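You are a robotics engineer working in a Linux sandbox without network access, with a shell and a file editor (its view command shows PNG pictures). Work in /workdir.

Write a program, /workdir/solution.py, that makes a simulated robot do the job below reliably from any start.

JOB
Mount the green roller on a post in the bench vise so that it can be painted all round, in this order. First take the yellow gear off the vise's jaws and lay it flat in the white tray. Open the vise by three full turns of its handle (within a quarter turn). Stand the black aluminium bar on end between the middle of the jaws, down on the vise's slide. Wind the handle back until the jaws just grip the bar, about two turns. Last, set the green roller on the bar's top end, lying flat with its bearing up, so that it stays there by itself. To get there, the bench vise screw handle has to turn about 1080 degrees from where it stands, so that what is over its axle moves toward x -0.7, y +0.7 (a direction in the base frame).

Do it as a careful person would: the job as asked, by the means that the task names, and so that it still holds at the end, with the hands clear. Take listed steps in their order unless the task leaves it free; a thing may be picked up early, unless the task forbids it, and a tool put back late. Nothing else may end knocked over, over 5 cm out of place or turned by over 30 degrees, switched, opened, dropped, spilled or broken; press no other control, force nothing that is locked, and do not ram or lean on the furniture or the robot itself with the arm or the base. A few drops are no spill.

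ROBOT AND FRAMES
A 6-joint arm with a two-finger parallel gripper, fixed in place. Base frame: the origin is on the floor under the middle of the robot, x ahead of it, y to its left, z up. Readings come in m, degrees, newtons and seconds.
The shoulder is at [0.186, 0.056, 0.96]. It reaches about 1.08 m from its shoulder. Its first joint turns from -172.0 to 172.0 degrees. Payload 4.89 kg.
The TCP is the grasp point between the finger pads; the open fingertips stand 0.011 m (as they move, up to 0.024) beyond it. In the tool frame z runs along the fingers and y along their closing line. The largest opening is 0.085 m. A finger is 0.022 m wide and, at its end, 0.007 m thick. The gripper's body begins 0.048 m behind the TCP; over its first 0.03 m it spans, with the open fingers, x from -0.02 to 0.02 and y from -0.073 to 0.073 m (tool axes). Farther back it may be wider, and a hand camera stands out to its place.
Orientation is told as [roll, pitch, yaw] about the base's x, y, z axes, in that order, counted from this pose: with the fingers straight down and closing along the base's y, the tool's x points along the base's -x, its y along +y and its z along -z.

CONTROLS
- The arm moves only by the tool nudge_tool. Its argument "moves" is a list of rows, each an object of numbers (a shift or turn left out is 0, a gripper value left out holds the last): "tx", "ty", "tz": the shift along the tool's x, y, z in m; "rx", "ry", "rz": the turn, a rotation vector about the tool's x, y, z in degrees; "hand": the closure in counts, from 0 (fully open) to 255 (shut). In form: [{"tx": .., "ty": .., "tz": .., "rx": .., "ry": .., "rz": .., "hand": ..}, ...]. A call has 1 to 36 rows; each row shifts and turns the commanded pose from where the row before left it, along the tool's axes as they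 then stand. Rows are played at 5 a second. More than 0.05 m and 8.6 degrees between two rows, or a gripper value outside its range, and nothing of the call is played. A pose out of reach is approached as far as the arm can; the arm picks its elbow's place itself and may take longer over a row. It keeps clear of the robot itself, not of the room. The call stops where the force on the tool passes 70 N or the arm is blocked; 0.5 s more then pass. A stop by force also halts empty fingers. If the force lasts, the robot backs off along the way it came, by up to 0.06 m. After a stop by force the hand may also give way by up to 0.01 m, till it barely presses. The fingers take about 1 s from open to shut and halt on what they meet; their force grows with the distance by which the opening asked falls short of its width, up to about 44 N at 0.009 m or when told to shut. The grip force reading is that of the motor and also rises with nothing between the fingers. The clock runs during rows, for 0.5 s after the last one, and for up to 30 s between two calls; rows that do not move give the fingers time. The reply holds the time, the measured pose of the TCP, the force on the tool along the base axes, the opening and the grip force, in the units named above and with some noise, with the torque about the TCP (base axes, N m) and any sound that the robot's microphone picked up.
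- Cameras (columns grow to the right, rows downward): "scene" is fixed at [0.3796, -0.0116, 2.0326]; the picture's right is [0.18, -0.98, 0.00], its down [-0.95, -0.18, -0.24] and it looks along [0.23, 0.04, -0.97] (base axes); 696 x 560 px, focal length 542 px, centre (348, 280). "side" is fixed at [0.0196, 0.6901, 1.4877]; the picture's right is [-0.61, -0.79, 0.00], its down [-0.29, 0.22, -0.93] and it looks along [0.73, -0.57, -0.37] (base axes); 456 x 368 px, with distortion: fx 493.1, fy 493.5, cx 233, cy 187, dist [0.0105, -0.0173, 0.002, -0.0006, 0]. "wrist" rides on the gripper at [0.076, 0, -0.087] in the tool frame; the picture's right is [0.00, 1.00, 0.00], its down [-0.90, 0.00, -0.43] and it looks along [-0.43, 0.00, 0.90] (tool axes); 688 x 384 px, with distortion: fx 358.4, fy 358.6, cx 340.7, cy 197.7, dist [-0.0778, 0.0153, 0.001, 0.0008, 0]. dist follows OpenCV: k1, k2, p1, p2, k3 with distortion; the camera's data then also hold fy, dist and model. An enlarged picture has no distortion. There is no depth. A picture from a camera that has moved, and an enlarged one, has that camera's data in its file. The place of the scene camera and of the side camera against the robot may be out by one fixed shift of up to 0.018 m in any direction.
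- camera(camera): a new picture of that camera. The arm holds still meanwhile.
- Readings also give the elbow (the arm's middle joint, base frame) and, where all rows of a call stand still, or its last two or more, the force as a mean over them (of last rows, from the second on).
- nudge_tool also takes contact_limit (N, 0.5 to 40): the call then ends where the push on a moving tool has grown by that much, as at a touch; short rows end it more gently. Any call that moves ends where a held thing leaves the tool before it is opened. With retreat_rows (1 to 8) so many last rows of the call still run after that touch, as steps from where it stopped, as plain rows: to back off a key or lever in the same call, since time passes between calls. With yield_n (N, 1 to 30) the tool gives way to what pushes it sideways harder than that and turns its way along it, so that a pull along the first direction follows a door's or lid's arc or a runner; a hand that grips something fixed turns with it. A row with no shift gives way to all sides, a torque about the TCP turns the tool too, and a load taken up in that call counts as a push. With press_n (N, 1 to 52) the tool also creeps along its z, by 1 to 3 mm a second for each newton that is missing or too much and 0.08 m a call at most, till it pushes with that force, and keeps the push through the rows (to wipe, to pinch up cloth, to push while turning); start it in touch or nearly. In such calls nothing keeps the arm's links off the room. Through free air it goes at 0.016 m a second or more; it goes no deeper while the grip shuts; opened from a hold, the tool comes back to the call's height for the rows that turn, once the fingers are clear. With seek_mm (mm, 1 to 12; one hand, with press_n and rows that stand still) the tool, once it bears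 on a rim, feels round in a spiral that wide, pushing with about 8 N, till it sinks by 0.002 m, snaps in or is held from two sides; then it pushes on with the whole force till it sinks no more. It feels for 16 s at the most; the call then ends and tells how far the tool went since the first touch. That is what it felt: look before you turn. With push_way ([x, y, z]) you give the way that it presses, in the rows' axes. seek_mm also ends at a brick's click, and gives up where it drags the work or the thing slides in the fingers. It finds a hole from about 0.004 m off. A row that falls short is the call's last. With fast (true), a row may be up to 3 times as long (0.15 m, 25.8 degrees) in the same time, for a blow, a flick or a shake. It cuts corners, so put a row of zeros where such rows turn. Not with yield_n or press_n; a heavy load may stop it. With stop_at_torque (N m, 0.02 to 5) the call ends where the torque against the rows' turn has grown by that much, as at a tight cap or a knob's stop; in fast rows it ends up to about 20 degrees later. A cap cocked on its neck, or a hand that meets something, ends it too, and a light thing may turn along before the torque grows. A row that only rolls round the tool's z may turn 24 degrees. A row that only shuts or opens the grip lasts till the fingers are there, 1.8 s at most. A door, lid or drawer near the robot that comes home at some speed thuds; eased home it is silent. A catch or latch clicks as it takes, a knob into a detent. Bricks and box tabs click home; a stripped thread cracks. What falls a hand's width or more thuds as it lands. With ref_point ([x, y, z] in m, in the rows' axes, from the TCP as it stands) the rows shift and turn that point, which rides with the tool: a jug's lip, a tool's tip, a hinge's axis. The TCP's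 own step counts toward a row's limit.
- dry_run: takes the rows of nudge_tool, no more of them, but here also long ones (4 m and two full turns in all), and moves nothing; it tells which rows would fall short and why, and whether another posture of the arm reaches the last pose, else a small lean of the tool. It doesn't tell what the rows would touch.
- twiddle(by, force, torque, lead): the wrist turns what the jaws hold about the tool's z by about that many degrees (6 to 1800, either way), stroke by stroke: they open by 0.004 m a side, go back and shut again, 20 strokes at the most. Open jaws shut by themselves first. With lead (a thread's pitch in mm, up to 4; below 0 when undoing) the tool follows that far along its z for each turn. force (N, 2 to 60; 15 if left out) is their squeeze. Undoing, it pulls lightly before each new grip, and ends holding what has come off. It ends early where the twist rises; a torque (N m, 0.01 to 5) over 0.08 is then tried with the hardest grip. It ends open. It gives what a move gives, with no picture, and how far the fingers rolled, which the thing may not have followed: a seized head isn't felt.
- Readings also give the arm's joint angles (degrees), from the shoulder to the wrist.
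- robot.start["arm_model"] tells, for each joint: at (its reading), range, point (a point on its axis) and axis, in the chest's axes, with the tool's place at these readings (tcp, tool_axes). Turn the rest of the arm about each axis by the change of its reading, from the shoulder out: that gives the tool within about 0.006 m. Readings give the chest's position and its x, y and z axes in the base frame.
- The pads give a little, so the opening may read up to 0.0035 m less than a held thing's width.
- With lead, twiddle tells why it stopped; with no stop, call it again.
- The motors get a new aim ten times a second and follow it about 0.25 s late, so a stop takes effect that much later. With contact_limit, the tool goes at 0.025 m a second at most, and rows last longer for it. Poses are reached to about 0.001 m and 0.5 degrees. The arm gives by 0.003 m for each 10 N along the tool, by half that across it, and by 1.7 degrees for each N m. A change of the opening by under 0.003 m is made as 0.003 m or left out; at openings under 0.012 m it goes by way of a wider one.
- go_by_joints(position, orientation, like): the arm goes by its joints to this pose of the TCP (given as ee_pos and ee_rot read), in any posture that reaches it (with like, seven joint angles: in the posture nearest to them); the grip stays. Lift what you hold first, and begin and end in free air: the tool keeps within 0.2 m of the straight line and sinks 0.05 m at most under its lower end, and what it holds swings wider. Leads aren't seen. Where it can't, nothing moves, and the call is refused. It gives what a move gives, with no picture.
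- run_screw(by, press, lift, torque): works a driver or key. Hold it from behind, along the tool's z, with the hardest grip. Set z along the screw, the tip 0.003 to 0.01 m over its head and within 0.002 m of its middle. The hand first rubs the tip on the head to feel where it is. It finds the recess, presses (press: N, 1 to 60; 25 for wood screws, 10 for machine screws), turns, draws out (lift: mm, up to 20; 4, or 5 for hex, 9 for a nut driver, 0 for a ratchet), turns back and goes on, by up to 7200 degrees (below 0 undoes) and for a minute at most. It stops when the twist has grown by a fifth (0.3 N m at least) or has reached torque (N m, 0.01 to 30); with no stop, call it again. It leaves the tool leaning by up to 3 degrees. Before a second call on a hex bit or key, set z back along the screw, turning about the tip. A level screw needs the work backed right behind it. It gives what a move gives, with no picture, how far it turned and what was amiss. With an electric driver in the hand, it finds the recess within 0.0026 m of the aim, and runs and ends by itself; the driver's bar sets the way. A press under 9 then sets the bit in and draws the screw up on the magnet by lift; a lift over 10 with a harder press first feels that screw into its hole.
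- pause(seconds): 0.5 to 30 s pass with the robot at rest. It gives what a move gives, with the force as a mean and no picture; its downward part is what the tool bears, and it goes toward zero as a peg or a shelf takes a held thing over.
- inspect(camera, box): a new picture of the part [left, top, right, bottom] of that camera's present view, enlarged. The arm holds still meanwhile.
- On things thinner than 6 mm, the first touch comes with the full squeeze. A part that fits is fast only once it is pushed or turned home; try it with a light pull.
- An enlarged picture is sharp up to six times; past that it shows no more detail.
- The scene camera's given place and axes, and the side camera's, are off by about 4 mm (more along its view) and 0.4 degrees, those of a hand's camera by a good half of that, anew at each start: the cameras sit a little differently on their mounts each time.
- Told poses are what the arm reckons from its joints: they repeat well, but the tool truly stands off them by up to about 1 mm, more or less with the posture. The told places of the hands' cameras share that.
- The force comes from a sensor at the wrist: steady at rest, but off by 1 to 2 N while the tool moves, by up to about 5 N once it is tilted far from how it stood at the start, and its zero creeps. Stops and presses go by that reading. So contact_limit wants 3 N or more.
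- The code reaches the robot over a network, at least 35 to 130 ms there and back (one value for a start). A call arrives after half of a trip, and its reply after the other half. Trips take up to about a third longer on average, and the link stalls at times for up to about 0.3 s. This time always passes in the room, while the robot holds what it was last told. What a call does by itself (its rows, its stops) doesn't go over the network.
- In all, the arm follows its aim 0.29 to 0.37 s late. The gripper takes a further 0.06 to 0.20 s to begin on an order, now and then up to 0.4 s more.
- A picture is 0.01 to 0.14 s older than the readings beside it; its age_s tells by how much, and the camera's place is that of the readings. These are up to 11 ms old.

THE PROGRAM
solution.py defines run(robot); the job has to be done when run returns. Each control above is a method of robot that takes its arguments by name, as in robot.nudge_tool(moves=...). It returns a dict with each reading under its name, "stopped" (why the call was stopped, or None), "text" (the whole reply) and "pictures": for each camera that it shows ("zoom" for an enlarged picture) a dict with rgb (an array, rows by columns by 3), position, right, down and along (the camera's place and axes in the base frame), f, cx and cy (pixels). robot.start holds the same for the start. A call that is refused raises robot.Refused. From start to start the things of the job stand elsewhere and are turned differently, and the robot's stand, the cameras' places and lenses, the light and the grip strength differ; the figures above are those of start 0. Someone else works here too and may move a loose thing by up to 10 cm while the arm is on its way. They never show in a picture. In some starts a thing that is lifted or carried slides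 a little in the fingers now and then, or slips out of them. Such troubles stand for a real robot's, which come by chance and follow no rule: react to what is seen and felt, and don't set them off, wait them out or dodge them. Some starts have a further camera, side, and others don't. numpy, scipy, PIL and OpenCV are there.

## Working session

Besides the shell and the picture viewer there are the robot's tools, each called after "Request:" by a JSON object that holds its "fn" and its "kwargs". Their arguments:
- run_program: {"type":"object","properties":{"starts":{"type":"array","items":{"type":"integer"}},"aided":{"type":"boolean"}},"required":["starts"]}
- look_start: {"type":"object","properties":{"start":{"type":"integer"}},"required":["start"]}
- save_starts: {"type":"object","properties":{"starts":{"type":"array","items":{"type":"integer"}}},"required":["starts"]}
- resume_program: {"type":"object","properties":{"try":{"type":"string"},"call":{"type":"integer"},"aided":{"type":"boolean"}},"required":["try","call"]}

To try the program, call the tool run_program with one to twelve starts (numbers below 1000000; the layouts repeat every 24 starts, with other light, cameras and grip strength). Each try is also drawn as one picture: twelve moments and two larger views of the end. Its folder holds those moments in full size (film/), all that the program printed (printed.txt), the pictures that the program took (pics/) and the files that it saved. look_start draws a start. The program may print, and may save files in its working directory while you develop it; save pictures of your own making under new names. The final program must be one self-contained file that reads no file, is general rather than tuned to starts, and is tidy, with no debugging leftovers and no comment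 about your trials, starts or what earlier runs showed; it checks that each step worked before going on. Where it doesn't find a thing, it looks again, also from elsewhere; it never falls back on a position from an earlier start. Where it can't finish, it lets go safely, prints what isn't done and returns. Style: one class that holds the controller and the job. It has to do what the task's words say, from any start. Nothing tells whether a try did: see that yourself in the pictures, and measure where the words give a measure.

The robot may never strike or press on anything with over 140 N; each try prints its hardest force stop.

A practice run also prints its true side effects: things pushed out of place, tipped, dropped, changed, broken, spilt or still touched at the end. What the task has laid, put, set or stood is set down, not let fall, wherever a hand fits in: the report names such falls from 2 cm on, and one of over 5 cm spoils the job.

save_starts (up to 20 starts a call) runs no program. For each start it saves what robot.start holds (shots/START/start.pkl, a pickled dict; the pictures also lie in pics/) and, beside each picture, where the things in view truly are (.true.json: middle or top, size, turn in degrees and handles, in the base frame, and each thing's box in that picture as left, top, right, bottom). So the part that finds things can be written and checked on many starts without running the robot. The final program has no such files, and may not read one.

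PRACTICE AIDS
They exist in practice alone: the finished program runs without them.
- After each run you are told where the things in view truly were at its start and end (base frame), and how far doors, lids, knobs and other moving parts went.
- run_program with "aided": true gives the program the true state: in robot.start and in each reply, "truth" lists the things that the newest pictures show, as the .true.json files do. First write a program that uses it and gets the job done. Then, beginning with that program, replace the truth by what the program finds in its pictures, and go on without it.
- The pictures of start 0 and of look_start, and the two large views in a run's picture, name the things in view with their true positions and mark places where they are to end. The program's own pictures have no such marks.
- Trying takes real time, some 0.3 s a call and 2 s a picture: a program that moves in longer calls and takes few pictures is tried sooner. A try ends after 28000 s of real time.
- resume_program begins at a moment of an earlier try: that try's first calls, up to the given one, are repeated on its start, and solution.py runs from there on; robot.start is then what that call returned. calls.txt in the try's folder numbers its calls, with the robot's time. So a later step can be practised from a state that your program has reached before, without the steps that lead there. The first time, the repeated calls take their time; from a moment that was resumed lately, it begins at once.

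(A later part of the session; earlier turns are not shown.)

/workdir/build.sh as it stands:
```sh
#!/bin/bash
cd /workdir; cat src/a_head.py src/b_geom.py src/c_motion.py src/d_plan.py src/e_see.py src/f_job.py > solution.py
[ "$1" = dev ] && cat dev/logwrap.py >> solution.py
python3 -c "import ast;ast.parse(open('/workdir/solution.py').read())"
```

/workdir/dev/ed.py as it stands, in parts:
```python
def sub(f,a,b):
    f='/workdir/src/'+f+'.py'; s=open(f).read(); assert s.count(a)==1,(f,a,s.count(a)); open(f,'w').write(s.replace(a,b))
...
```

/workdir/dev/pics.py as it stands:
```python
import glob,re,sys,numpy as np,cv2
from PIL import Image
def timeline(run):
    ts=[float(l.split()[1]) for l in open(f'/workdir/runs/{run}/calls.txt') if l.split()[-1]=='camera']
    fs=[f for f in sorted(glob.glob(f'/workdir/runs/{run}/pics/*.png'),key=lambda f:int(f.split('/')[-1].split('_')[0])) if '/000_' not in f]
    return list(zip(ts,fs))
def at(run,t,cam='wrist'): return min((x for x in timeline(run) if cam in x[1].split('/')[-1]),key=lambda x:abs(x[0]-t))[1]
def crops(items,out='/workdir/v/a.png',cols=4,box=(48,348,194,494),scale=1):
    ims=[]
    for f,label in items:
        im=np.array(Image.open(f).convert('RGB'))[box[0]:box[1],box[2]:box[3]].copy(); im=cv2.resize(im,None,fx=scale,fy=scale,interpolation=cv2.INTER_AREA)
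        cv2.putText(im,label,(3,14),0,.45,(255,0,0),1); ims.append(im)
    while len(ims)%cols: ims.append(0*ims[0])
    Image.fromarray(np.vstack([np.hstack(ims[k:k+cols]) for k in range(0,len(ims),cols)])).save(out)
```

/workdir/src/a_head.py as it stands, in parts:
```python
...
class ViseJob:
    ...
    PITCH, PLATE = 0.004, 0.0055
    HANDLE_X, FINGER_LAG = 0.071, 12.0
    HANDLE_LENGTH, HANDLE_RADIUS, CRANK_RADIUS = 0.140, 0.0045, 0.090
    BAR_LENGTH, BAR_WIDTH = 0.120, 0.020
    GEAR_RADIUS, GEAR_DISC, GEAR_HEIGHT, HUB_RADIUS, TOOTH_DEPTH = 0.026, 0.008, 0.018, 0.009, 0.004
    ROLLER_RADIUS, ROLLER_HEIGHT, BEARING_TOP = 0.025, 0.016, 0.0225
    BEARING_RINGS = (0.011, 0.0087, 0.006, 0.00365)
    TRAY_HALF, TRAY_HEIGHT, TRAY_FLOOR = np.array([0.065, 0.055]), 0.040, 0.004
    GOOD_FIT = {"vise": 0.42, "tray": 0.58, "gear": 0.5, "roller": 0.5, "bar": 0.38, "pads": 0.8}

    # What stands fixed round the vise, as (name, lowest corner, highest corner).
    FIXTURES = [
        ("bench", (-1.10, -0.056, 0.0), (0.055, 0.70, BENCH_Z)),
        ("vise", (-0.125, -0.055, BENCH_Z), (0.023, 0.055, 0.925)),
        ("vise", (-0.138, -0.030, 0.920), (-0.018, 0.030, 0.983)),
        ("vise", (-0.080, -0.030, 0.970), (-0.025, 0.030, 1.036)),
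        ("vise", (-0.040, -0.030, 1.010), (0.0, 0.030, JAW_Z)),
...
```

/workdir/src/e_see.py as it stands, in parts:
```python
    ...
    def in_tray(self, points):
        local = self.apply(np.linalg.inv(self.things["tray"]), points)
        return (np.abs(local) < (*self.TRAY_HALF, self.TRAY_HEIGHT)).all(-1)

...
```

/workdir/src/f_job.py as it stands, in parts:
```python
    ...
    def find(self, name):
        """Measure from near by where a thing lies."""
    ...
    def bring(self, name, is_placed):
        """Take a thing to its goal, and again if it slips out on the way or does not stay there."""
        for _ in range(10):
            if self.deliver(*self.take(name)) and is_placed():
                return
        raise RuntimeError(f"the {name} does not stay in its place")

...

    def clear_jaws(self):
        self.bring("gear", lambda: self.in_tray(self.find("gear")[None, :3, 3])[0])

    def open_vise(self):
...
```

```bash
cd /workdir; cat src/d_plan.py
```

```text
    # ------------------------------------------------------------ grips and ways

    def grip_opening(self, name, spare):
        return min(self.width(name) + 2 * spare, self.FULL_OPENING)

    def pinch(self, name, point, heading, tilt, roll=0.0):
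        """Tool poses whose pads close round `point` with their lowest corner level with it."""
        tip, lean = self.fingertip(self.width(name)), np.radians(tilt)
        drop = tip * np.cos(lean) + 0.011 * np.abs(np.sin(lean))
        ahead = (tip - 0.005) * np.sin(lean) - 0.006 * np.clip(np.divide(tilt, 45), -1, 1) * np.cos(lean)
        return (self.shift(*np.moveaxis(point, -1, 0)) @ self.turn(2, heading) @ self.turn(0, roll)
                @ self.shift(-ahead, 0, drop) @ self.attitude(0, tilt))

    def viewpoint(self, pose, point, distance=0.23):
        """Tool poses, turned like `pose`, from which the hand's camera looks at the point."""
        ahead = self.CAMERA_AT + np.multiply.outer(distance, self.CAMERA_AIM)
        return self.shift(*point) @ self.shift(*-pose[..., :3, 3].T) @ pose @ self.shift(*-ahead.T)

    def carry_path(self, start, end, held, spin):
        """A low way for a load between two tool poses, on which it turns by `spin` about the vertical.

        The load goes along a straight line as seen from above, and no higher than it must.
        """
        name, grip = held
        first, last = (start @ grip)[:3, 3], (end @ grip)[:3, 3]
        tip_over = self.difference(start, self.turn(2, -spin) @ end)[1]
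        count = int(max(np.linalg.norm(last - first) / 0.02, (abs(spin) + np.linalg.norm(tip_over)) / 6)) + 3
        share = np.linspace(0, 1, count)[:, None]
        poses = np.tile(np.eye(4), (count, 1, 1))
        poses[:, :3, :3] = start[:3, :3] @ Rotation.from_rotvec(share * tip_over, degrees=True).as_matrix()
        poses = self.turn(2, share[:, 0] * spin) @ poses
        poses[:, :3, 3] = first + share * (last - first) - (poses @ grip)[:, :3, 3]
        beads = np.vstack([self.hand_beads(self.width(name)), self.place(grip, self.thing_beads(name))])
        height = poses[:, 2, 3] + self.rise_needed(self.place(poses, beads), (name,)) + 0.016
        steps = np.abs(np.arange(count) - np.arange(count)[:, None])
        poses[:, 2, 3] = (height - 0.018 * np.maximum(steps - 1, 0)).max(1)
        return poses

    def way(self, start, end, held):
        """The carry path that turns the short way round if it can, else the long way, or None."""
        spin = self.wrap(self.yaw(end, 1) - self.yaw(start, 1))
        lift, opening = self.shift(z=0.004), self.width(held[0])
        for spin in (spin, spin - np.copysign(360, spin))[:1 + (abs(spin) > 60)]:
            path = self.carry_path(start, end, held, spin)
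            rise, fall = self.line([path[0], lift @ start], 0.008), self.line([path[-1], lift @ end], 0.008)
            if (self.room_along(path, opening, held) > 0.004 and self.room_along(fall, opening, held) > 0.0003
                    and self.room_along(rise, opening, held, tuple(self.things)) > 0.0003):
                return path
        return None

    def rate(self, poses, name, spare):
        """The cost of standing at tool poses with the fingers round a thing: infinite if they cannot."""
        opening = self.grip_opening(name, spare)
        room = self.room_at(poses, opening, skip=(name, "bench"))
        fits = room > 0.001
        for lift, needed in ((0.0, 0.0), (0.015, 0.001), (0.035, 0.001)):
            fits[fits] = self.room_at(self.shift(z=lift) @ poses[fits], opening, skip=(name,)) > needed
        cost = 4 * np.exp(-room.clip(0) / 0.004) + self.strain(self.solve_joints(poses)[0])
        return np.where(fits, cost, np.inf)

    def rate_grasps(self, poses, name):
        """The cost of grasps, with that of the look at the thing that goes before."""
        cost = self.rate(poses, name, 0.003)
        fits = np.isfinite(cost)
        views = self.viewpoint(poses[fits], self.things[name][:3, 3])
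        fits[fits] = self.room_at(views, self.FULL_OPENING) > 0.010
        steepness = -(poses[:, 2, :3] @ self.CAMERA_AIM)
        return np.where(fits, cost + 3 * (1 - steepness), np.inf)

    def choose(self, name, costs, grasps, releases):
        """The cheapest grasp and release that have a way between them, or None."""
        wrist_travel = np.abs(self.solve_joints(grasps)[0] - self.solve_joints(releases)[0])[:, 3:].sum(1)
        for index in np.argsort(costs + wrist_travel / 120)[:min(150, np.isfinite(costs).sum())]:
            grasp, release = grasps[index], releases[index]
            if self.way(grasp, release, (name, np.linalg.inv(grasp) @ self.things[name])) is not None:
                return grasp, release
        return None

    def plan_disc(self, name, spots, spot_costs):
        """How to take the gear or the roller so that it can be laid flat at one of the spots."""
        lift = np.array([0, 0, self.GEAR_DISC + 0.001 if name == "gear" else 0.002])
        headings = np.arange(0, 360, 7.5)
        options = []
        for tilt in (-46, -41, -35, -28, -20, -10, 0, 10, 20, 28, 35, 41, 46, 51, 56, 61):
            grasps = self.things[name] @ self.pinch(name, lift, headings, tilt)
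            releases = self.pinch(name, spots[:, None] + lift, headings, tilt).reshape(-1, 4, 4)
            take = self.rate_grasps(grasps, name)
            leave = self.rate(releases, name, 0.004) + np.repeat(spot_costs, len(headings))
            i, j = np.array(list(itertools.product(np.argsort(take)[:24:3], np.argsort(leave)[:6]))).T
            options.append((take[i] + leave[j] + abs(tilt) / 60, grasps[i], releases[j]))
        return self.choose(name, *map(np.concatenate, zip(*options)))

    def spots(self, name):
        """Places for the roller on the post or for the gear in the tray, where those near a wall cost more."""
        if name == "roller":
            return self.post[None], np.zeros(1)
        free = self.TRAY_HALF - self.GEAR_RADIUS - 0.012
        shares = np.array(list(itertools.product((-1, -0.5, 0, 0.5, 1), repeat=2)))
        spots = np.c_[shares * free, np.full(len(shares), self.TRAY_FLOOR)]
        return self.apply(self.things["tray"], spots), 1.5 * (shares ** 2).sum(1)

    def free_spots(self, name):
        """The most open places on the bench for the gear or the roller, and their costs."""
        poses, costs = (part[::24] for part in self.parking_places(name))
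        best = np.argsort(costs)[:6]
        return poses[best, :3, 3], costs[best]

    def bar_grasps(self, offsets, tilts, heights, rolls=(0,)):
        """Grasps of the lying bar, the bar's pose for each with x toward its far end, and their costs."""
        bar = self.things["bar"]
        end, facing, offset, tilt, height, roll = np.array(list(itertools.product(
            (0, 180), (0, 180), offsets, tilts, heights, rolls))).T
        lying = self.shift(*bar[:3, 3]) @ self.turn(2, self.yaw(bar) + end)
        points = (lying @ self.shift(-offset, 0, height - self.BAR_WIDTH / 2))[:, :3, 3]
        poses = self.pinch("bar", points, self.yaw(lying) + facing, tilt, roll)
        return poses, lying, self.rate_grasps(poses, "bar") + 200 * height + np.abs(roll) / 8

    def standing_bar(self, heading):
        """The bar's pose on the slide, its x axis down and its z axis toward `heading`."""
        middle = self.shift(self.jaw_gap / 2, 0, self.SLIDE_Z + self.BAR_LENGTH / 2)
        return middle @ self.turn(2, heading) @ self.turn(1, 90)

    def plan_bar(self):
        """How to take the lying bar by one end so that it can be stood between the jaws."""
        grasps, lying, take = self.bar_grasps((0.032, 0.042), np.arange(-50, 61, 10), (0.002, 0.006))
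        options = []
        for heading, across in ((90, 0), (270, 0), (0, 2), (180, 2)):
            releases = self.standing_bar(heading) @ np.linalg.inv(lying) @ grasps
            options.append((take + self.rate(releases, "bar", 0.006) + across, grasps, releases))
        return self.choose("bar", *map(np.concatenate, zip(*options)))

    def plan_bar_shift(self):
        """How to draw the bar out to an open part of the bench, from where it can be stood up."""
        bar = self.things["bar"]
        grasps, _, take = self.bar_grasps((0.0, 0.025, 0.048), (-30, -15, 0, 15, 30, 45), (0.003, 0.008, 0.012),
                                          (-20, -13, -7, 0, 7, 13, 20))
        goals = [self.shift(x, y, bar[2, 3]) @ self.turn(2, self.yaw(bar) + spin)
                 for x in (-0.30, -0.34, -0.38) for y in (0.0, -0.015) for spin in (0, -25, 25, -50, 50, -75, 75)]
        effort = [np.linalg.norm(move) / 0.1 + abs(spin[2]) / 40
                  for move, spin in (self.difference(bar, goal) for goal in goals)]
        for index in np.argsort(effort):
            goal = goals[index]
            if self.distance(self.place(goal, self.thing_beads("bar")), ("bar", "bench")) < 0.015:
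                continue
            self.things["bar"] = goal
            useful = self.plan_bar() is not None
            self.things["bar"] = bar
            releases = goal @ np.linalg.inv(bar) @ grasps
            for best in np.argsort(take)[:min(40, np.isfinite(take).sum()) * useful]:
                track = self.shift(z=0.004) @ self.line([grasps[best], releases[best]], 0.008)
                if (self.room_along(track, self.BAR_WIDTH, ("bar", np.linalg.inv(grasps[best]) @ bar)) > 0.0005
                        and np.isfinite(self.rate(releases[best:best + 1], "bar", 0.004)[0])):
                    return grasps[best], releases[best]
        return None

    def goals(self, name):
        """The poses in which a thing is where the job wants it, and their costs."""
        if name == "bar":
            return self.standing_bar(np.array([90, 270, 0, 180])), np.array([0, 0, 2, 2])
        spots, costs = self.spots(name)
        spins = self.turn(2, np.arange(0, 360, 7.5))
        return (self.shift(*spots.T)[:, None] @ spins).reshape(-1, 4, 4), np.repeat(costs, len(spins))

    def parking_places(self, name):
        """Poses on the open bench in which a thing can be laid aside, and their costs."""
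        x, y, spin = self.grid(np.arange(-0.28, -0.50, -0.03), (-0.01, 0.01, 0.03), range(0, 360, 15))
        poses = self.shift(x, y, self.BENCH_Z + self.BAR_WIDTH / 2 * (name == "bar")) @ self.turn(2, spin)
        room = self.distance(self.place(poses, self.thing_beads(name)), (name, "bench"))
        return poses, np.where(room > 0.01, 10 * np.exp(-room.clip(0) / 0.02), np.inf)

    def plan_release(self, goals, costs):
        """The way that brings the load to the best of the goals, and the tool's pose there; or None."""
        name, grip = self.held
        releases = goals @ np.linalg.inv(grip)
        move, spin = (np.linalg.norm(part, axis=1) for part in self.difference(self.tool, releases))
        costs = costs + self.rate(releases, name, 0.004) + move / 0.1 + spin / 20
        releases = releases[np.argsort(costs)[:min(60, np.isfinite(costs).sum())]]
        for release in releases:
            path = self.way(self.tool, release, self.held)
            if path is not None:
                return path, release
        for release in releases:
            above = self.way(release, release, self.held)
            if above is not None:
                return self.free_path(above[-1]), release
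        return None

    def crank_poses(self, style, angles, back=0.0):
        """Tool poses that put the shut fingertips just through the plane in which the handle turns.

        The style is (heading, sway, tilt, roll); the sway keeps the wrist on a narrower round than the fingers.
        """
        heading, sway, tilt, roll = style
        across, down = np.sin(np.radians(angles)), np.cos(np.radians(angles))
        attitude = self.attitude(180 + heading - sway * across, tilt) @ self.turn(2, roll)
        crossing = self.shift(self.gap_at(angles) + self.HANDLE_X + back, self.CRANK_RADIUS * across,
                              self.AXLE_Z - self.CRANK_RADIUS * down)
        return crossing @ attitude @ self.shift(z=0.013 / np.abs(attitude[..., 0, 2]) - self.fingertip(0))

    def plan_crank(self):
        """The style, near to square on and far from the arm's limits, in which the fingers go round the axle."""
        styles = np.array(list(itertools.product(range(-48, 49, 8), (0, 10, 20), range(52, 109, 8), (0, 90, -90, 180))))
        angles, backs = np.r_[0:361:15, 720:1081:15], np.repeat((0.0, 0.04), 25)
        rings = self.crank_poses(styles.T[..., None], angles, backs)
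        joints, reached = self.solve_joints(rings)
        cost = (np.hypot(styles[:, 0], styles[:, 2] - 76) / 20 + styles[:, 1] / 20 + np.abs(styles[:, 3]) / 300
                + self.strain(joints).max(1))
        for index in np.argsort(np.where(reached.all(1), cost, np.inf))[:reached.all(1).sum()]:
            if self.room_along(rings[index], 0.0, skip=("handle",)) > 0.008:
                return styles[index]
        raise RuntimeError("the hand cannot go round the handle's axle")
```

```bash
cd /workdir; cat src/e_see.py
```

```text
    # -------------------------------------------------------------------- seeing

    def look(self, camera="wrist"):
        """A new picture, with maps of how much each pixel looks like each thing; the robot itself is blanked."""
        view = dict(self.robot.camera(camera=camera)["pictures"][camera], camera=camera, pose=np.eye(4))
        view["pose"][:3] = np.transpose([view[key] for key in ("right", "down", "along", "position")])
        view["mount"] = np.linalg.inv(self.tool_in_base) @ view["pose"]
        red, green, blue = cv2.split(cv2.GaussianBlur(np.float32(view["rgb"]) / 255, (0, 0), 0.7))
        total = red + green + blue + 0.1
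        light = total / np.percentile(total, 85)
        yellow = np.clip(12 * (green - blue - np.abs(red - green)) / total - 0.6, 0, 1)
        size = int(0.006 * view["f"] / max(view["position"][2] - self.BENCH_Z, 0.12)) * 2 + 3
        thin_lines = cv2.morphologyEx(light, cv2.MORPH_TOPHAT, np.ones((size, size)))
        thin_lines += 0.5 * cv2.morphologyEx(np.minimum(light, 1.2), cv2.MORPH_GRADIENT, np.ones((3, 3)))
        view["maps"] = {"gear": 2 * yellow,
                        "roller": np.clip(20 * (green - np.maximum(red, blue)) / total - 0.6, 0, 2) * (1 - yellow),
                        "bar": -2.5 * np.log(light),
                        "shade": -2 * light,
                        "vise": np.where(yellow < 0.3, 2.5 * np.log(blue + 0.05), np.nan),
                        "tray": np.where(light > 0.4, 15 * thin_lines, np.nan)}
        beads = [self.place(self.tool, self.hand_beads(self.opening))]
        beads = np.vstack(beads + self.arm_beads(self.links(self.joints)) * (camera != "wrist"))
        depths = self.apply(np.linalg.inv(self.eye(view)), beads[:, :3])[:, 2]
        hidden = np.zeros(light.shape, np.uint8)
        for pixel, radius, depth in zip(self.project(view, beads[:, :3]), beads[:, 3], depths):
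            if depth > radius + 0.02:
                cv2.circle(hidden, tuple(map(int, pixel)), int(view["f"] * (radius + 0.001) / depth) + 1, 1, -1)
        for likeness in view["maps"].values():
            likeness[hidden > 0] = np.nan
        view["maps"]["pads"] = 4 * np.log(total - 0.07)
        return view

    def eye(self, view):
        return np.linalg.inv(self.vise) @ view["pose"] @ self.mounts[view["camera"]]

    def project(self, view, points):
        """The pixels at which points appear; far outside the picture for points behind the camera."""
        local = self.apply(np.linalg.inv(self.eye(view)), points)
        x, y = np.moveaxis(local[..., :2] / np.maximum(local[..., 2:], 1e-4), -1, 0).clip(-3, 3)
        k1, k2, p1, p2, k3 = view.get("dist", np.zeros(5))
        r = np.minimum(x * x + y * y, 2)
        gain = 1 + r * (k1 + r * (k2 + r * k3))
        x, y = x * gain + 2 * p1 * x * y + p2 * (r + 2 * x * x), y * gain + p1 * (r + 2 * y * y) + 2 * p2 * x * y
        return np.stack([view["cx"] + view["f"] * x, view["cy"] + view.get("fy", view["f"]) * y], -1) - 0.5

    def sample(self, view, name, points):
        """How much each point looks like the named thing; not a number where it is not seen."""
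        column, row = np.moveaxis(self.project(view, points), -1, 0)
        return map_coordinates(view["maps"][name], [row, column], order=1, cval=np.nan)

    def in_sight(self, eyes, points, name):
        """Whether nothing but the named thing stands between each point and the camera's pose."""
        rays = eyes[..., :3, 3] - points
        rays /= np.linalg.norm(rays, axis=1)[:, None]
        track = points[..., None, :] + np.geomspace(0.005, 0.2, 14)[:, None] * rays[:, None]
        return self.distance(np.pad(track, ((0, 0), (0, 0), (0, 1))), (name,)) > 0

    @staticmethod
    def edges(segments, spacing=0.002):
        """An outline: rows of (point, normal) along segments given as (end, end, normal)."""
        rows = []
        for a, b, normal in segments:
            count = int(np.linalg.norm(np.subtract(b, a)) / spacing) + 1
            points = a + np.outer(np.arange(0.5, count) / count, np.subtract(b, a))
            rows.append(np.c_[points, np.tile(normal / np.linalg.norm(normal), (count, 1))])
        return np.vstack(rows)

    def rectangle(self, middle, half, corner, spacing=0.002):
        """The outline of a level rectangle without its corners."""
        (x, y), (inner_x, inner_y) = half, np.subtract(half, corner)
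        outline = self.edges([((s * x, -inner_y, 0), (s * x, inner_y, 0), (s, 0, 0)) for s in (-1, 1)]
                             + [((-inner_x, s * y, 0), (inner_x, s * y, 0), (0, s, 0)) for s in (-1, 1)], spacing)
        return outline + (*middle, 0, 0, 0)

    def vise_outline(self):
        """The edges of the bright anvil and of the bench top."""
        bench = [((-0.55, -0.0506, self.BENCH_Z), (-0.13, -0.0506, self.BENCH_Z), (0, -1, 0)),
                 ((0.049, 0.06, self.BENCH_Z), (0.049, 0.28, self.BENCH_Z), (1, 0, 0))]
        return np.vstack([self.rectangle((-0.1094, 0, 0.9826), (0.0263, 0.0253), 0.004, 0.0015), self.edges(bench, 0.005)])

    def plate_outline(self):
        """The edges of the fixed jaw plate's bright top."""
        return self.rectangle((-self.PLATE / 2, 0, self.JAW_Z - 0.0005), (self.PLATE / 2, 0.045), 0.0025)

    def pad_outline(self):
        """The edges of the grey sides of the open fingers, in the tool frame."""
        side, heel, inner, outer = 0.0106, -0.0256, 0.0440, 0.0494
        return self.edges([segment for s in (-1, 1) for segment in (
            ((side, s * inner, heel), (side, s * inner, 0.008), (0, -s, 0)),
            ((side, s * outer, heel), (side, s * outer, -0.002), (0, s, 0)),
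            ((side - 0.0042, s * inner, heel), (side - 0.0042, s * (outer - 0.001), heel), (-1, 0, 0)))], 0.001)

    def bearing_outline(self):
        """The edges between the dark and the bright rings of the roller's bearing, with normals toward the bright."""
        ring = self.turn(2, np.arange(0, 360, 12))[:, :3, 0]
        return np.vstack([np.c_[radius * ring + (0, 0, self.BEARING_TOP), side * ring]
                          for radius, side in zip(self.BEARING_RINGS, (-1, 1, -1, 1))])

    def outline(self, name, view, pose):
        """The silhouette of a thing in its own frame; of the tray, the rim, with normals that point inward."""
        if name == "tray":
            return self.rectangle((0, 0, self.TRAY_HEIGHT), self.TRAY_HALF - 0.0014, 0.012) * (1, 1, 1, -1, -1, 1)
        if name == "bar":
            corners = np.array(list(itertools.product((-0.5, 0.5), repeat=3)))
            corners *= self.BAR_LENGTH, self.BAR_WIDTH, self.BAR_WIDTH
        else:
            radius, *heights = self.disc(name)
            radius -= self.TOOTH_DEPTH / 2 * (name == "gear")
            corners = self.apply(self.turn(2, np.arange(0, 360, 10)), [(radius, 0, z) for z in heights]).reshape(-1, 3)
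        pixels = np.float32(self.project(view, self.apply(pose, corners)))
        hull = corners[cv2.convexHull(pixels, returnPoints=False)[:, 0]]
        eye = (np.linalg.inv(pose) @ self.eye(view))[:3, 3]
        ends = np.roll(hull, -1, 0)
        normals = np.cross(ends - hull, eye - hull)
        normals *= np.sign(((hull - corners.mean(0)) * normals).sum(1))[:, None]
        outline = self.edges(zip(hull, ends, normals))
        if name == "roller" and eye[2] > self.BEARING_TOP:
            outline = np.vstack([outline, self.bearing_outline()[:30]])
        return outline[self.in_sight(self.eye(view), self.apply(pose, outline[:, :3]) + (0, 0, 0.002), name)]

    def contrast(self, view, name, outline, poses, width):
        """For each pose and outline point, how much more the inside looks like the thing than the outside."""
        depth = np.linalg.norm(self.apply(poses.reshape(-1, 4, 4)[0], outline[:1, :3]) - self.eye(view)[:3, 3])
        step = max(width, depth / view["f"]) * outline[:, 3:]
        inner, outer = (self.sample(view, name, self.apply(poses, outline[:, :3] + side * step))
                        for side in ((0, 2) if name == "tray" else (-1, 1)))
        return np.tanh(inner - outer)

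    def fit(self, views, name, pose, steps, outline=None, count=2):
        """Climb from the pose to where the outline fits best; gives that pose and how well it fits, up to 1.

        The steps, `count` to each side and then ever finer, lead along x, y, z and about x, y, z of the thing.
        """
        grid = self.grid(*(step * np.arange(-count, count + 1) if step else [0] for step in steps)).T
        width = first_width = 1.5 * max(steps[:3])
        while width > 0.0002:
            outlines = [self.outline(name, view, pose) if outline is None else outline for view in views]
            poses = pose @ self.motion(grid[:, :3], grid[:, 3:])
            scores = sum(np.nansum(self.contrast(view, name, edges, poses, width), -1)
                         for view, edges in zip(views, outlines))
            pose = poses[np.argmax(scores - 1e-3 * np.abs(grid).sum(1))]
            grid, width = 0.6 * grid, 0.6 * width
        found = np.concatenate([self.contrast(view, name, edges, pose, first_width) for view, edges in zip(views, outlines)])
        return pose, float(np.nansum(found) / max(np.isfinite(found).sum(), 0.6 * len(found)))

    def nearest_edges(self, view, name, outline, pose, reach):
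        """For outline points with an edge within `reach` pixels: the points, the edges' pixels and weighted normals."""
        pixels, beside = (self.project(view, self.apply(pose, outline[:, :3] + step * outline[:, 3:])) for step in (0, 1e-4))
        normals = (beside - pixels) / np.linalg.norm(beside - pixels, axis=1)[:, None].clip(1e-9)
        offsets = np.arange(-reach - 1, reach + 1.1, 0.5)
        column, row = np.moveaxis(pixels[:, None] + offsets[:, None] * normals[:, None], -1, 0)
        profiles = map_coordinates(view["maps"][name], [row, column], order=1, cval=np.nan)
        falls, offsets = np.nan_to_num(profiles[:, :-4] - profiles[:, 4:]), offsets[2:-2]
        peaks = (falls * np.exp(-0.5 * (offsets / reach) ** 2)).argmax(1)
        tops = falls[np.arange(len(falls)), peaks]
        around = np.abs(offsets - offsets[peaks, None]) <= 1.5
        weights = (falls - 0.5 * tops[:, None]).clip(1e-9) * around
        found = (tops > (0.1 if name == "shade" else 0.6)) & (falls != 0).all(1, where=around)
        edges = pixels + normals * (weights @ offsets / weights.sum(1))[:, None]
        return outline[found, :3], edges[found], (normals * np.tanh(2 * tops)[:, None])[found]

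    def snap(self, views, name, pose, spread, pivot=(0, 0, 0), reaches=(8, 5, 3, 3)):
        """Move a thing's outline onto the edges in the pictures, with as little change of its pose as will do.

        The spread tells how far it may well have gone along and about its x, y and z, turning about the pivot.
        """
        def moved(shares):
            move, spin = np.split(shares * spread, 2, -1)
            return pose @ self.motion(move + pivot, spin) @ self.shift(*np.negative(pivot))

        shares = np.zeros(6)
        for reach in np.repeat(reaches, 3):
            poses = moved(shares + 0.01 * np.eye(7, 6, -1))
            misfits = []
            for view in views:
                silhouette = self.outline(name, view, poses[0])
                marks = {"shade": silhouette} if name == "bar" else {name: silhouette, "shade": self.bearing_outline()}
                for likeness, outline in marks.items():
                    points, edges, normals = self.nearest_edges(view, likeness, outline, poses[0], reach)
                    misfits.append(((self.project(view, self.apply(poses, points)) - edges) * normals).sum(-1))
            misfit, *tried = np.hstack(misfits)
            slopes = (tried - misfit) / 0.01
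            weighted = slopes / (0.5 + (misfit / (0.3 * reach)) ** 2)
            shares -= np.linalg.solve(weighted @ slopes.T + 3 * np.eye(6), weighted @ misfit + 3 * shares)
        return moved(shares)

    def spot_vise(self, view):
        """The pose of the vise, from the yellow gear on its jaws and the edges round it, and how well it fits."""
        _, _, sizes, middles = cv2.connectedComponentsWithStats(np.uint8(view["maps"]["gear"] > 1))
        eye, outline = self.eye(view), self.vise_outline()
        dx, dy, spin = np.array(list(itertools.product(*[np.arange(-0.015, 0.016, 0.005)] * 2, range(0, 360, 3)))).T
        fits = [(np.eye(4), 0.0)]
        for blob in 1 + np.argsort(-sizes[1:, cv2.CC_STAT_AREA])[:3]:
            ray = eye[:3, :3] @ np.append((middles[blob] - (view["cx"], view["cy"])) / view["f"], 1)
            x, y, _ = eye[:3, 3] + ray * (self.JAW_Z + self.GEAR_DISC - eye[2, 3]) / ray[2]
            poses = self.shift(x + dx, y + dy) @ self.turn(2, spin)
            best = poses[np.nansum(self.contrast(view, "vise", outline, poses, 0.006), -1).argmax()]
            fits.append(self.fit([view], "vise", best, (0.003, 0.003, 0, 0, 0, 1.0), outline))
        return max(fits, key=lambda fit: fit[1])

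    def locate_camera(self, views):
        """Shift the hand's camera so that the open fingers show where they are; whether they were made out."""
        eye = self.tool_in_base @ views[0]["mount"]
        views = [dict(view, pose=eye) for view in views]
        seen, quality = self.fit(views, "pads", self.tool, (0.001, 0.001, 0.0015, 0, 0, 0), self.pad_outline(), 6)
        if quality > self.GOOD_FIT["pads"]:
            self.mounts["wrist"] = np.linalg.inv(eye) @ self.tool_in_base @ np.linalg.inv(self.vise @ seen) @ eye
        return quality > self.GOOD_FIT["pads"]

    def calibrate(self, views):
        """Settle the vise's pose, and how the hand's camera sits on its mount, from differently turned views."""
        play = 0.0002 if self.locate_camera(views) else 0.002
        spread = np.array([0.02, 0.02, 2.0, play, play, 2 * play, 0.3, 0.3, 0.3])
        outline, first, mount = np.vstack([self.vise_outline(), self.plate_outline()]), self.vise, self.mounts["wrist"]
        marks, pivot = outline[::8, :3], self.shift(*np.linalg.inv(views[0]["mount"])[:3, 3])

        def adopt(shares):
            x = shares * spread
            self.vise = first @ self.shift(x[0], x[1]) @ self.turn(2, x[2])
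            self.mounts["wrist"] = mount @ pivot @ self.motion(x[3:6], x[6:]) @ np.linalg.inv(pivot)

        def misfit(shares):
            adopt(shares)
            apart = [(self.project(view, marks) - pixels)[shown].ravel() for view, (pixels, shown) in zip(views, seen)]
            return np.concatenate([*apart, 2 * shares])

        for step in (0.003, 0.001, 0.0005):
            fits = [self.fit([view], "vise", np.eye(4), (step, step, step / 2, 0, 0, 200 * step),
                             outline[self.in_sight(self.eye(view), outline[:, :3], "gear")]) for view in views]
            seen = [(self.project(view, self.apply(pose, marks)), np.isfinite(self.sample(view, "vise", marks)))
                    for view, (pose, _) in zip(views, fits)]
            adopt(least_squares(misfit, np.zeros(9)).x)
        return min(quality for _, quality in fits)

    def measure_gap(self, view):
        """The gap between the jaws, from the bright tops of their plates as seen from above."""
        places = np.arange(-0.004, 0.05, 0.0001)
        scores = np.nansum(self.contrast(view, "vise", self.plate_outline(), self.shift(places), 0.001), 1)
        fixed, moving = (places[part][scores[part].argmax()] for part in (places < 0.004, places > 0.012))
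        return moving - fixed - self.PLATE

    def measure_post(self, view):
        """The pose of the bar as it stands on the slide, and how well its sides and its top end fit."""
        pose = self.fit([view], "bar", self.standing_bar(90), (0, 0.001, 0, 0, 0, 0))[0]
        top, half, away = -self.BAR_LENGTH / 2, self.BAR_WIDTH / 2, -np.sign(self.eye(view)[1, 3])
        top_edges = self.edges([((top, -half, z), (top, half, z), (0, 0, away)) for z in (-half, half)], 0.001)
        return self.fit([view], "bar", pose, (0, 0, 0.0005, 0, 0, 0), top_edges, 24)

    def resting_places(self, name):
        """Points at which a thing may lie: on the bench, and a disc also in the tray, on the vise or on the post."""
        tops = [(self.BENCH_Z + self.BAR_WIDTH / 2 * (name == "bar"), (-0.95, 0.049), (-0.05, 0.23))]
        if name in ("gear", "roller"):
            tops += [(self.SLIDE_Z, (self.jaw_gap - 0.2175, -0.15), (-0.017, 0.017)),
                     (0.983, (-0.136, -0.10), (-0.025, 0.025)),
                     (self.JAW_Z, (-0.025, self.jaw_gap + 0.025), (-0.045, 0.045))]
            if self.post is not None:
                x, y, z = self.post
                tops.append((z, (x - 0.008, x + 0.009), (y - 0.008, y + 0.009)))
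        points = np.vstack([self.grid(np.arange(*xs, 0.004), np.arange(*ys, 0.004), [z]).T for z, xs, ys in tops])
        if name != "tray" and "tray" in self.things:
            points[self.in_tray(points), 2] += self.TRAY_FLOOR
        return points

    def in_tray(self, points):
        local = self.apply(np.linalg.inv(self.things["tray"]), points)
        return (np.abs(local) < (*self.TRAY_HALF, self.TRAY_HEIGHT)).all(-1)

    def search(self, name, view):
        """The pose of a thing that lies anywhere in the picture, and how well it fits."""
        points = self.resting_places(name)
        if name == "tray":
            outline, width, spins = self.outline(name, view, None)[::6], 0.004, np.arange(0, 180, 5)
            body = np.array([(0, 0, 0.03, 0.045)])
            points = points[np.isfinite(self.sample(view, name, points))]
        elif name == "bar":
            outline, width, spins = self.rectangle((0, 0, 0), (0.062, 0.013), 0.005, 0.008), 0.010, np.arange(0, 180, 8)
            body = self.beads([((-0.05, 0, 0), (0.05, 0, 0), 0.009)])
            points = points[self.sample(view, name, points) > 0.8]
        else:
            ring = self.turn(2, np.arange(0, 360, 20))[:, :3, 0]
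            outline, width, spins = np.c_[0.026 * ring + (0, 0, 0.006), ring], 0.009, [0]
            body = np.array([(0, 0, 0.023, 0.02)])
            points = points[self.sample(view, name, points[:, None] + 0.016 * ring[::3] + (0, 0, 0.008)).mean(1) > 1]
        skip = ("bench", name) if name == "bar" else ("bench", *self.things)

        def freedom(poses):
            return np.interp(self.distance(self.place(poses, body), skip), (-0.005, 0.0, 0.012), (0, 0.6, 1))

        points = points[self.distance(self.place(self.shift(*points.T), body[len(body) // 2][None]), skip) > -0.003]
        points = points[self.in_sight(self.eye(view), points + (0, 0, 0.02), name)]
        if len(points) == 0:
            return None, 0.0
        poses = (self.shift(*points.T)[:, None] @ self.turn(2, spins)).reshape(-1, 4, 4)
        scores = np.nansum(self.contrast(view, name, outline, poses, width), 1)
        best = np.argsort(-scores)[:3000]
        poses = poses[best[np.argsort(-scores[best] * freedom(poses[best]))]]
        fits = []
        while len(poses) and len(fits) < 3:
            fits.append(self.refine(name, [view], poses[0]))
            poses = poses[np.linalg.norm(poses[:, :3, 3] - poses[0, :3, 3], axis=1) > 0.02]
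        pose, quality = max(fits, key=lambda fit: fit[1] * freedom(fit[0]))
        supported = np.linalg.norm(points - pose[:3, 3], axis=1).min() < 0.006
        return pose, quality * (supported and freedom(pose) > 0)

    def refine(self, name, views, pose):
        steps = np.array([0.002, 0.002, 0, 0, 0, 2.0 * (name in ("bar", "tray"))])
        pose, quality = self.fit(views, name, pose, steps)
        if name == "bar":
            groove = self.rectangle((0, 0, self.BAR_WIDTH / 2), (self.BAR_LENGTH / 2, 0.0032), 0.003)
            for fine, count in (((0, 0.0006, 0, 0, 0, 0.6), 12), ((0.0006, 0, 0, 0, 0, 0), 50)):
                outline = np.vstack([self.outline(name, views[0], pose), groove])
                pose, quality = self.fit(views, name, pose, fine, outline, count)
            pose = self.snap(views, name, pose, steps / 2, reaches=(2, 2))
        return pose, quality
```

```bash
cd /workdir; cat dev/ed.py; python3 - <<'E'
import sys; sys.path.insert(0,'dev')
from ed import *
sub('src/a_head.py','"tray": 0.58','"tray": 0.72')
sub('src/f_job.py','''    def clear_jaws(self):
        self.bring("gear", lambda: self.in_tray(self.find("gear")[None, :3, 3])[0])
''','''    def gear_lies_in_tray(self):
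        self.find("tray")
        return self.in_tray(self.find("gear")[:3, 3][None])[0]

    def clear_jaws(self):
        self.bring("gear", self.gear_lies_in_tray)
''')
E
./build.sh dev; cat dev/logwrap.py; cat dev/brief.py; ls runs | tail -5
```

```text
def sub(f,a,b):
    f='/workdir/src/'+f+'.py'; s=open(f).read(); assert s.count(a)==1,(f,a,s.count(a)); open(f,'w').write(s.replace(a,b))
def swap(f,start,end,new):
    f='/workdir/src/'+f+'.py'; s=open(f).read(); assert s.count(start)==1 and s.count(end)==1,(s.count(start),s.count(end))
    open(f,'w').write(s[:s.index(start)]+new+s[s.index(end):])


# ---- development logging
def run(robot):
    import traceback, time, functools
    np.set_printoptions(precision=4, suppress=True, linewidth=200)
    f = open('log.txt', 'w'); depth = [0]
    def short(j, x):
        if isinstance(x, np.ndarray):
            if x.shape == (4, 4): return f"P{(1000*x[:3,3]).round(1)} y{j.yaw(x):.0f} t{np.degrees(np.arccos(np.clip(abs(x[2,2]),0,1))):.1f}"
            return str(x) if x.size < 8 else f"arr{x.shape}"
        if isinstance(x, dict): return x.get('camera', 'dict')
        if isinstance(x, (list, tuple)): return '(' + ', '.join(short(j, y) for y in x[:6]) + ')'
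        if isinstance(x, float): return f"{x:.4g}"
        return 'fn' if callable(x) else str(x)[:45]
    class Counting:
        n = 0
        def __getattr__(s, k):
            v = getattr(robot, k)
            if k in ('nudge_tool', 'camera', 'pause', 'inspect'):
                def call(**kw):
                    Counting.n += 1; r = v(**kw)
                    if r.get('stopped'): print('  ' * depth[0], f"#{Counting.n} STOP", r['stopped'][:70], np.round(r['contact_force'], 1), r['finger_gap'], file=f)
                    if k != 'camera' and 'truth' in r: Counting.truth = r['truth']
                    return r
                return call
            return v
    def wrap(name):
        inner = getattr(ViseJob, name)
        def outer(j, *a, **k):
            t = time.process_time(); depth[0] += 1; extra = ''
            try: r = inner(j, *a, **k)
            finally: depth[0] -= 1
            if name == 'refine' and depth[0] and job.in_search: return r
            if name in ('has_slid', 'take') and j.held: extra = f"grip {(1000*j.held[1][:3,3]).round(1)} load {short(j, j.tool @ j.held[1])} gap {j.opening:.4f} {j.reading['finger_force']}N"
            if name in ('calibrate',): extra = f"vise {short(j, j.vise)} {j.yaw(j.vise):.2f} mount {j.difference(np.eye(4), j.mounts['wrist'])}"
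            if name in ('lower',): extra = f"dz {1000*(j.tool[2,3]-a[0][2,3]):.1f}"
            if name == 'push_on_handle': extra = f'ang {a[0]:.0f}'
            if name in ('bar_stands',): extra = f"post {j.post}"
            if name in ('look_at',): extra = f"tool {short(j, j.tool)}"
            if name in ('has_lost_load',) and not r: return r
            print('  ' * depth[0], f"#{Counting.n} [{j.reading['time']:.0f}] {name}", *[short(j, x) for x in a if not isinstance(x, (dict, list)) and name not in ('deliver','plan_release','push_on_handle','wind')], '->', short(j, r), extra, f"({time.process_time()-t:.1f}s)", file=f, flush=True)
            return r
        setattr(ViseJob, name, outer)
    search = ViseJob.search
    def search2(j, *a):
        j.in_search = True
        try: return search(j, *a)
        finally: j.in_search = False
    ViseJob.search = search2; ViseJob.in_search = False
    for name in ('spot_vise calibrate search refine look_at find has_moved has_slid plan_transfer take has_lost_load lower deliver '
                 'plan_release plan_crank wind push_on_handle look_at_gap bar_stands measure_post').split(): wrap(name)
    job = ViseJob(Counting())
    try: job.run()
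    except Exception: traceback.print_exc(file=f); print(traceback.format_exc()[-400:])
    f.close()
import sys,re,glob
sys.path.insert(0,'/workdir/dev')
from see import *
for run in sorted(glob.glob(f'/workdir/runs/{sys.argv[1]}_start*'),key=lambda r:int(r.split('start')[1])):
    i=int(run.split('start')[1]); L=open(run+'/log.txt').read().split('\n'); T=truth(i)[0]; out=[f'== {i}']
    push=[]
    for l in L:
        m=re.search(r'calibrate -> (\S+) vise P\[\s*(\S+)\s+(\S+).*t0.0 (\S+)',l)
        if m: out.append(f"cal {float(m[1]):.2f} err {float(m[2])-1000*T[0,3]:.1f},{float(m[3])-1000*T[1,3]:.1f},{ViseJob.wrap(float(m[4])-ViseJob.yaw(T)):.1f}")
        m=re.search(r'push_on_handle -> \[(.*)\] ang (\S+)',l)
        if m: push.append([*map(float,m[1].split()),float(m[2])])
        m=re.search(r'measure_post .*, (\S+)\)',l)
        if m: out.append(f'post{float(m[1]):.2f}')
        m=re.search(r'look_at_gap -> (\S+)',l)
        if m: out.append(f'gap{1000*float(m[1]):.1f}')
        m=re.search(r'has_moved (\w+) -> True',l)
        if m: out.append('MOVED-'+m[1])
        if 'has_slid -> True' in l: out.append('slid')
        m=re.search(r'#(\d+).*has_lost_load -> True',l)
        if m: out.append('LOST#'+m[1])
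        m=re.search(r'lower .*-> (\w+) dz (\S+)',l)
        if m: out.append(f'dz{m[2]}'+('' if m[1]=='True' else '!'))
        m=re.search(r'take (\w+) ->',l)
        if m: out.append('|'+m[1])
        if 'STOP' in l and 'changed by as much' not in l and 'left the tool' not in l: out.append('['+l.strip()[:70]+']')
        if 'bar_stands -> False' in l: out.append('NOTSTANDING')
    if push:
        push=np.array(push); push=((push[:,:3]-np.median(push[:5,:3],0))*ViseJob.turn(0,push[:,3])[:,:3,1]).sum(1)[5:]
    print(*out, '\n     push',*np.round(push,1))
027_start17
027_start96
027_start97
027_start98
027_start99Traceback (most recent call last):
  File "<stdin>", line 3, in <module>
  File "/workdir/dev/ed.py", line 2, in sub
    f='/workdir/src/'+f+'.py'; s=open(f).read(); assert s.count(a)==1,(f,a,s.count(a)); open(f,'w').write(s.replace(a,b))
                                 ~~~~^^^
FileNotFoundError: [Errno 2] No such file or directory: '/workdir/src/src/a_head.py.py'
```

```bash
cd /workdir; python3 - <<'E'
import sys; sys.path.insert(0,'dev')
from ed import *
sub('a_head','"tray": 0.58','"tray": 0.72')
sub('f_job','''    def clear_jaws(self):
        self.bring("gear", lambda: self.in_tray(self.find("gear")[None, :3, 3])[0])
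''','''    def gear_lies_in_tray(self):
        self.find("tray")
        return self.in_tray(self.find("gear")[:3, 3][None])[0]

    def clear_jaws(self):
        self.bring("gear", self.gear_lies_in_tray)
''')
E
./build.sh dev; cat dev/traybench.py; cat dev/both.sh
```

```text
import sys; sys.path.insert(0,'/workdir/dev')
from replay import *
from pics import *
CAL={**pickle.load(open('v/cal0.pkl','rb')),**pickle.load(open('v/cal1.pkl','rb'))}
part=int(sys.argv[1]); what=sys.argv[2]; pos=[]; neg=[]; mv=[]
if 'w' in what:
  for run,(V,M) in sorted(CAL.items())[part::2]:
    i=int(run.split('start')[1]); j=job(i%24); T,th=truth(i); j.vise=V; j.mounts['wrist']=M; true=np.linalg.inv(V)@T@th['tray']
    L=open(f'runs/{run}/log.txt').read(); n=0
    if 'has_moved tray -> True' in L: L=L[:L.index('has_moved tray -> True')]
    L=L[:L.index('plan_crank')] if 'plan_crank' in L else L
    for m in re.finditer(r'\[(\d+)\] (look_at .*? (tray|gear) .*wrist|has_moved tray)',L):
        v=wrist(j,at(run,float(m[1])),.018 if 'has_moved' in m[2] else .085); j.things={}
        if 'has_moved' in m[2]:
            p,q=j.refine('tray',[v],true); mv.append((float(round(q,2)),run,m[1],np.abs(err(j,p,true,180)).max())); continue
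        px=j.project(v,true[None,:3,3])[0]; inview=100<px[0]<590 and 40<px[1]<340
        if not inview: n+=1
        if not inview and n>2 and i!=98: continue
        p,q=j.search('tray',v)
        if p is None: continue
        e=err(j,p,true,180)
        if np.abs(e).max()<7: pos.append((float(round(q,2)),run,m[1]))
        else:
            neg.append((float(round(q,2)),run,m[1],bool(inview),e[[0,1,3]].tolist()))
  print('pos',sorted(pos)[:8],np.median([p[0] for p in pos]),len(pos)); print('neg',sorted(neg)[::-1][:6],len(neg),'missed',[n for n in neg if n[3]]); print('held',sorted(mv)[:5],max(m[3] for m in mv))
if 's' in what:
  pos=[]; neg=[]
  for i in SHOTS[part::2]:
    j=job(i); T,th=truth(i); j.vise=T; v=j.look('scene'); j.vise=T@j.fit([v],'vise',np.eye(4),(.004,.004,0,0,0,.5),j.vise_outline(),4)[0]
    p,q=j.search('tray',v); e=err(j,p,th['tray'],180) if p is not None else [99]
    (pos if np.abs(e[:2]).max()<20 else neg).append((float(round(q,2)),i))
  print('scene pos',sorted(pos)[:6],np.median([p[0] for p in pos]),'neg',neg)
#!/bin/bash
cd /workdir; export OMP_NUM_THREADS=1 OPENBLAS_NUM_THREADS=1; s=$1; shift
python3 $s 0 "$@" > v/o0.txt 2>&1 & python3 $s 1 "$@" > v/o1.txt 2>&1; wait; cat v/o0.txt v/o1.txt
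```

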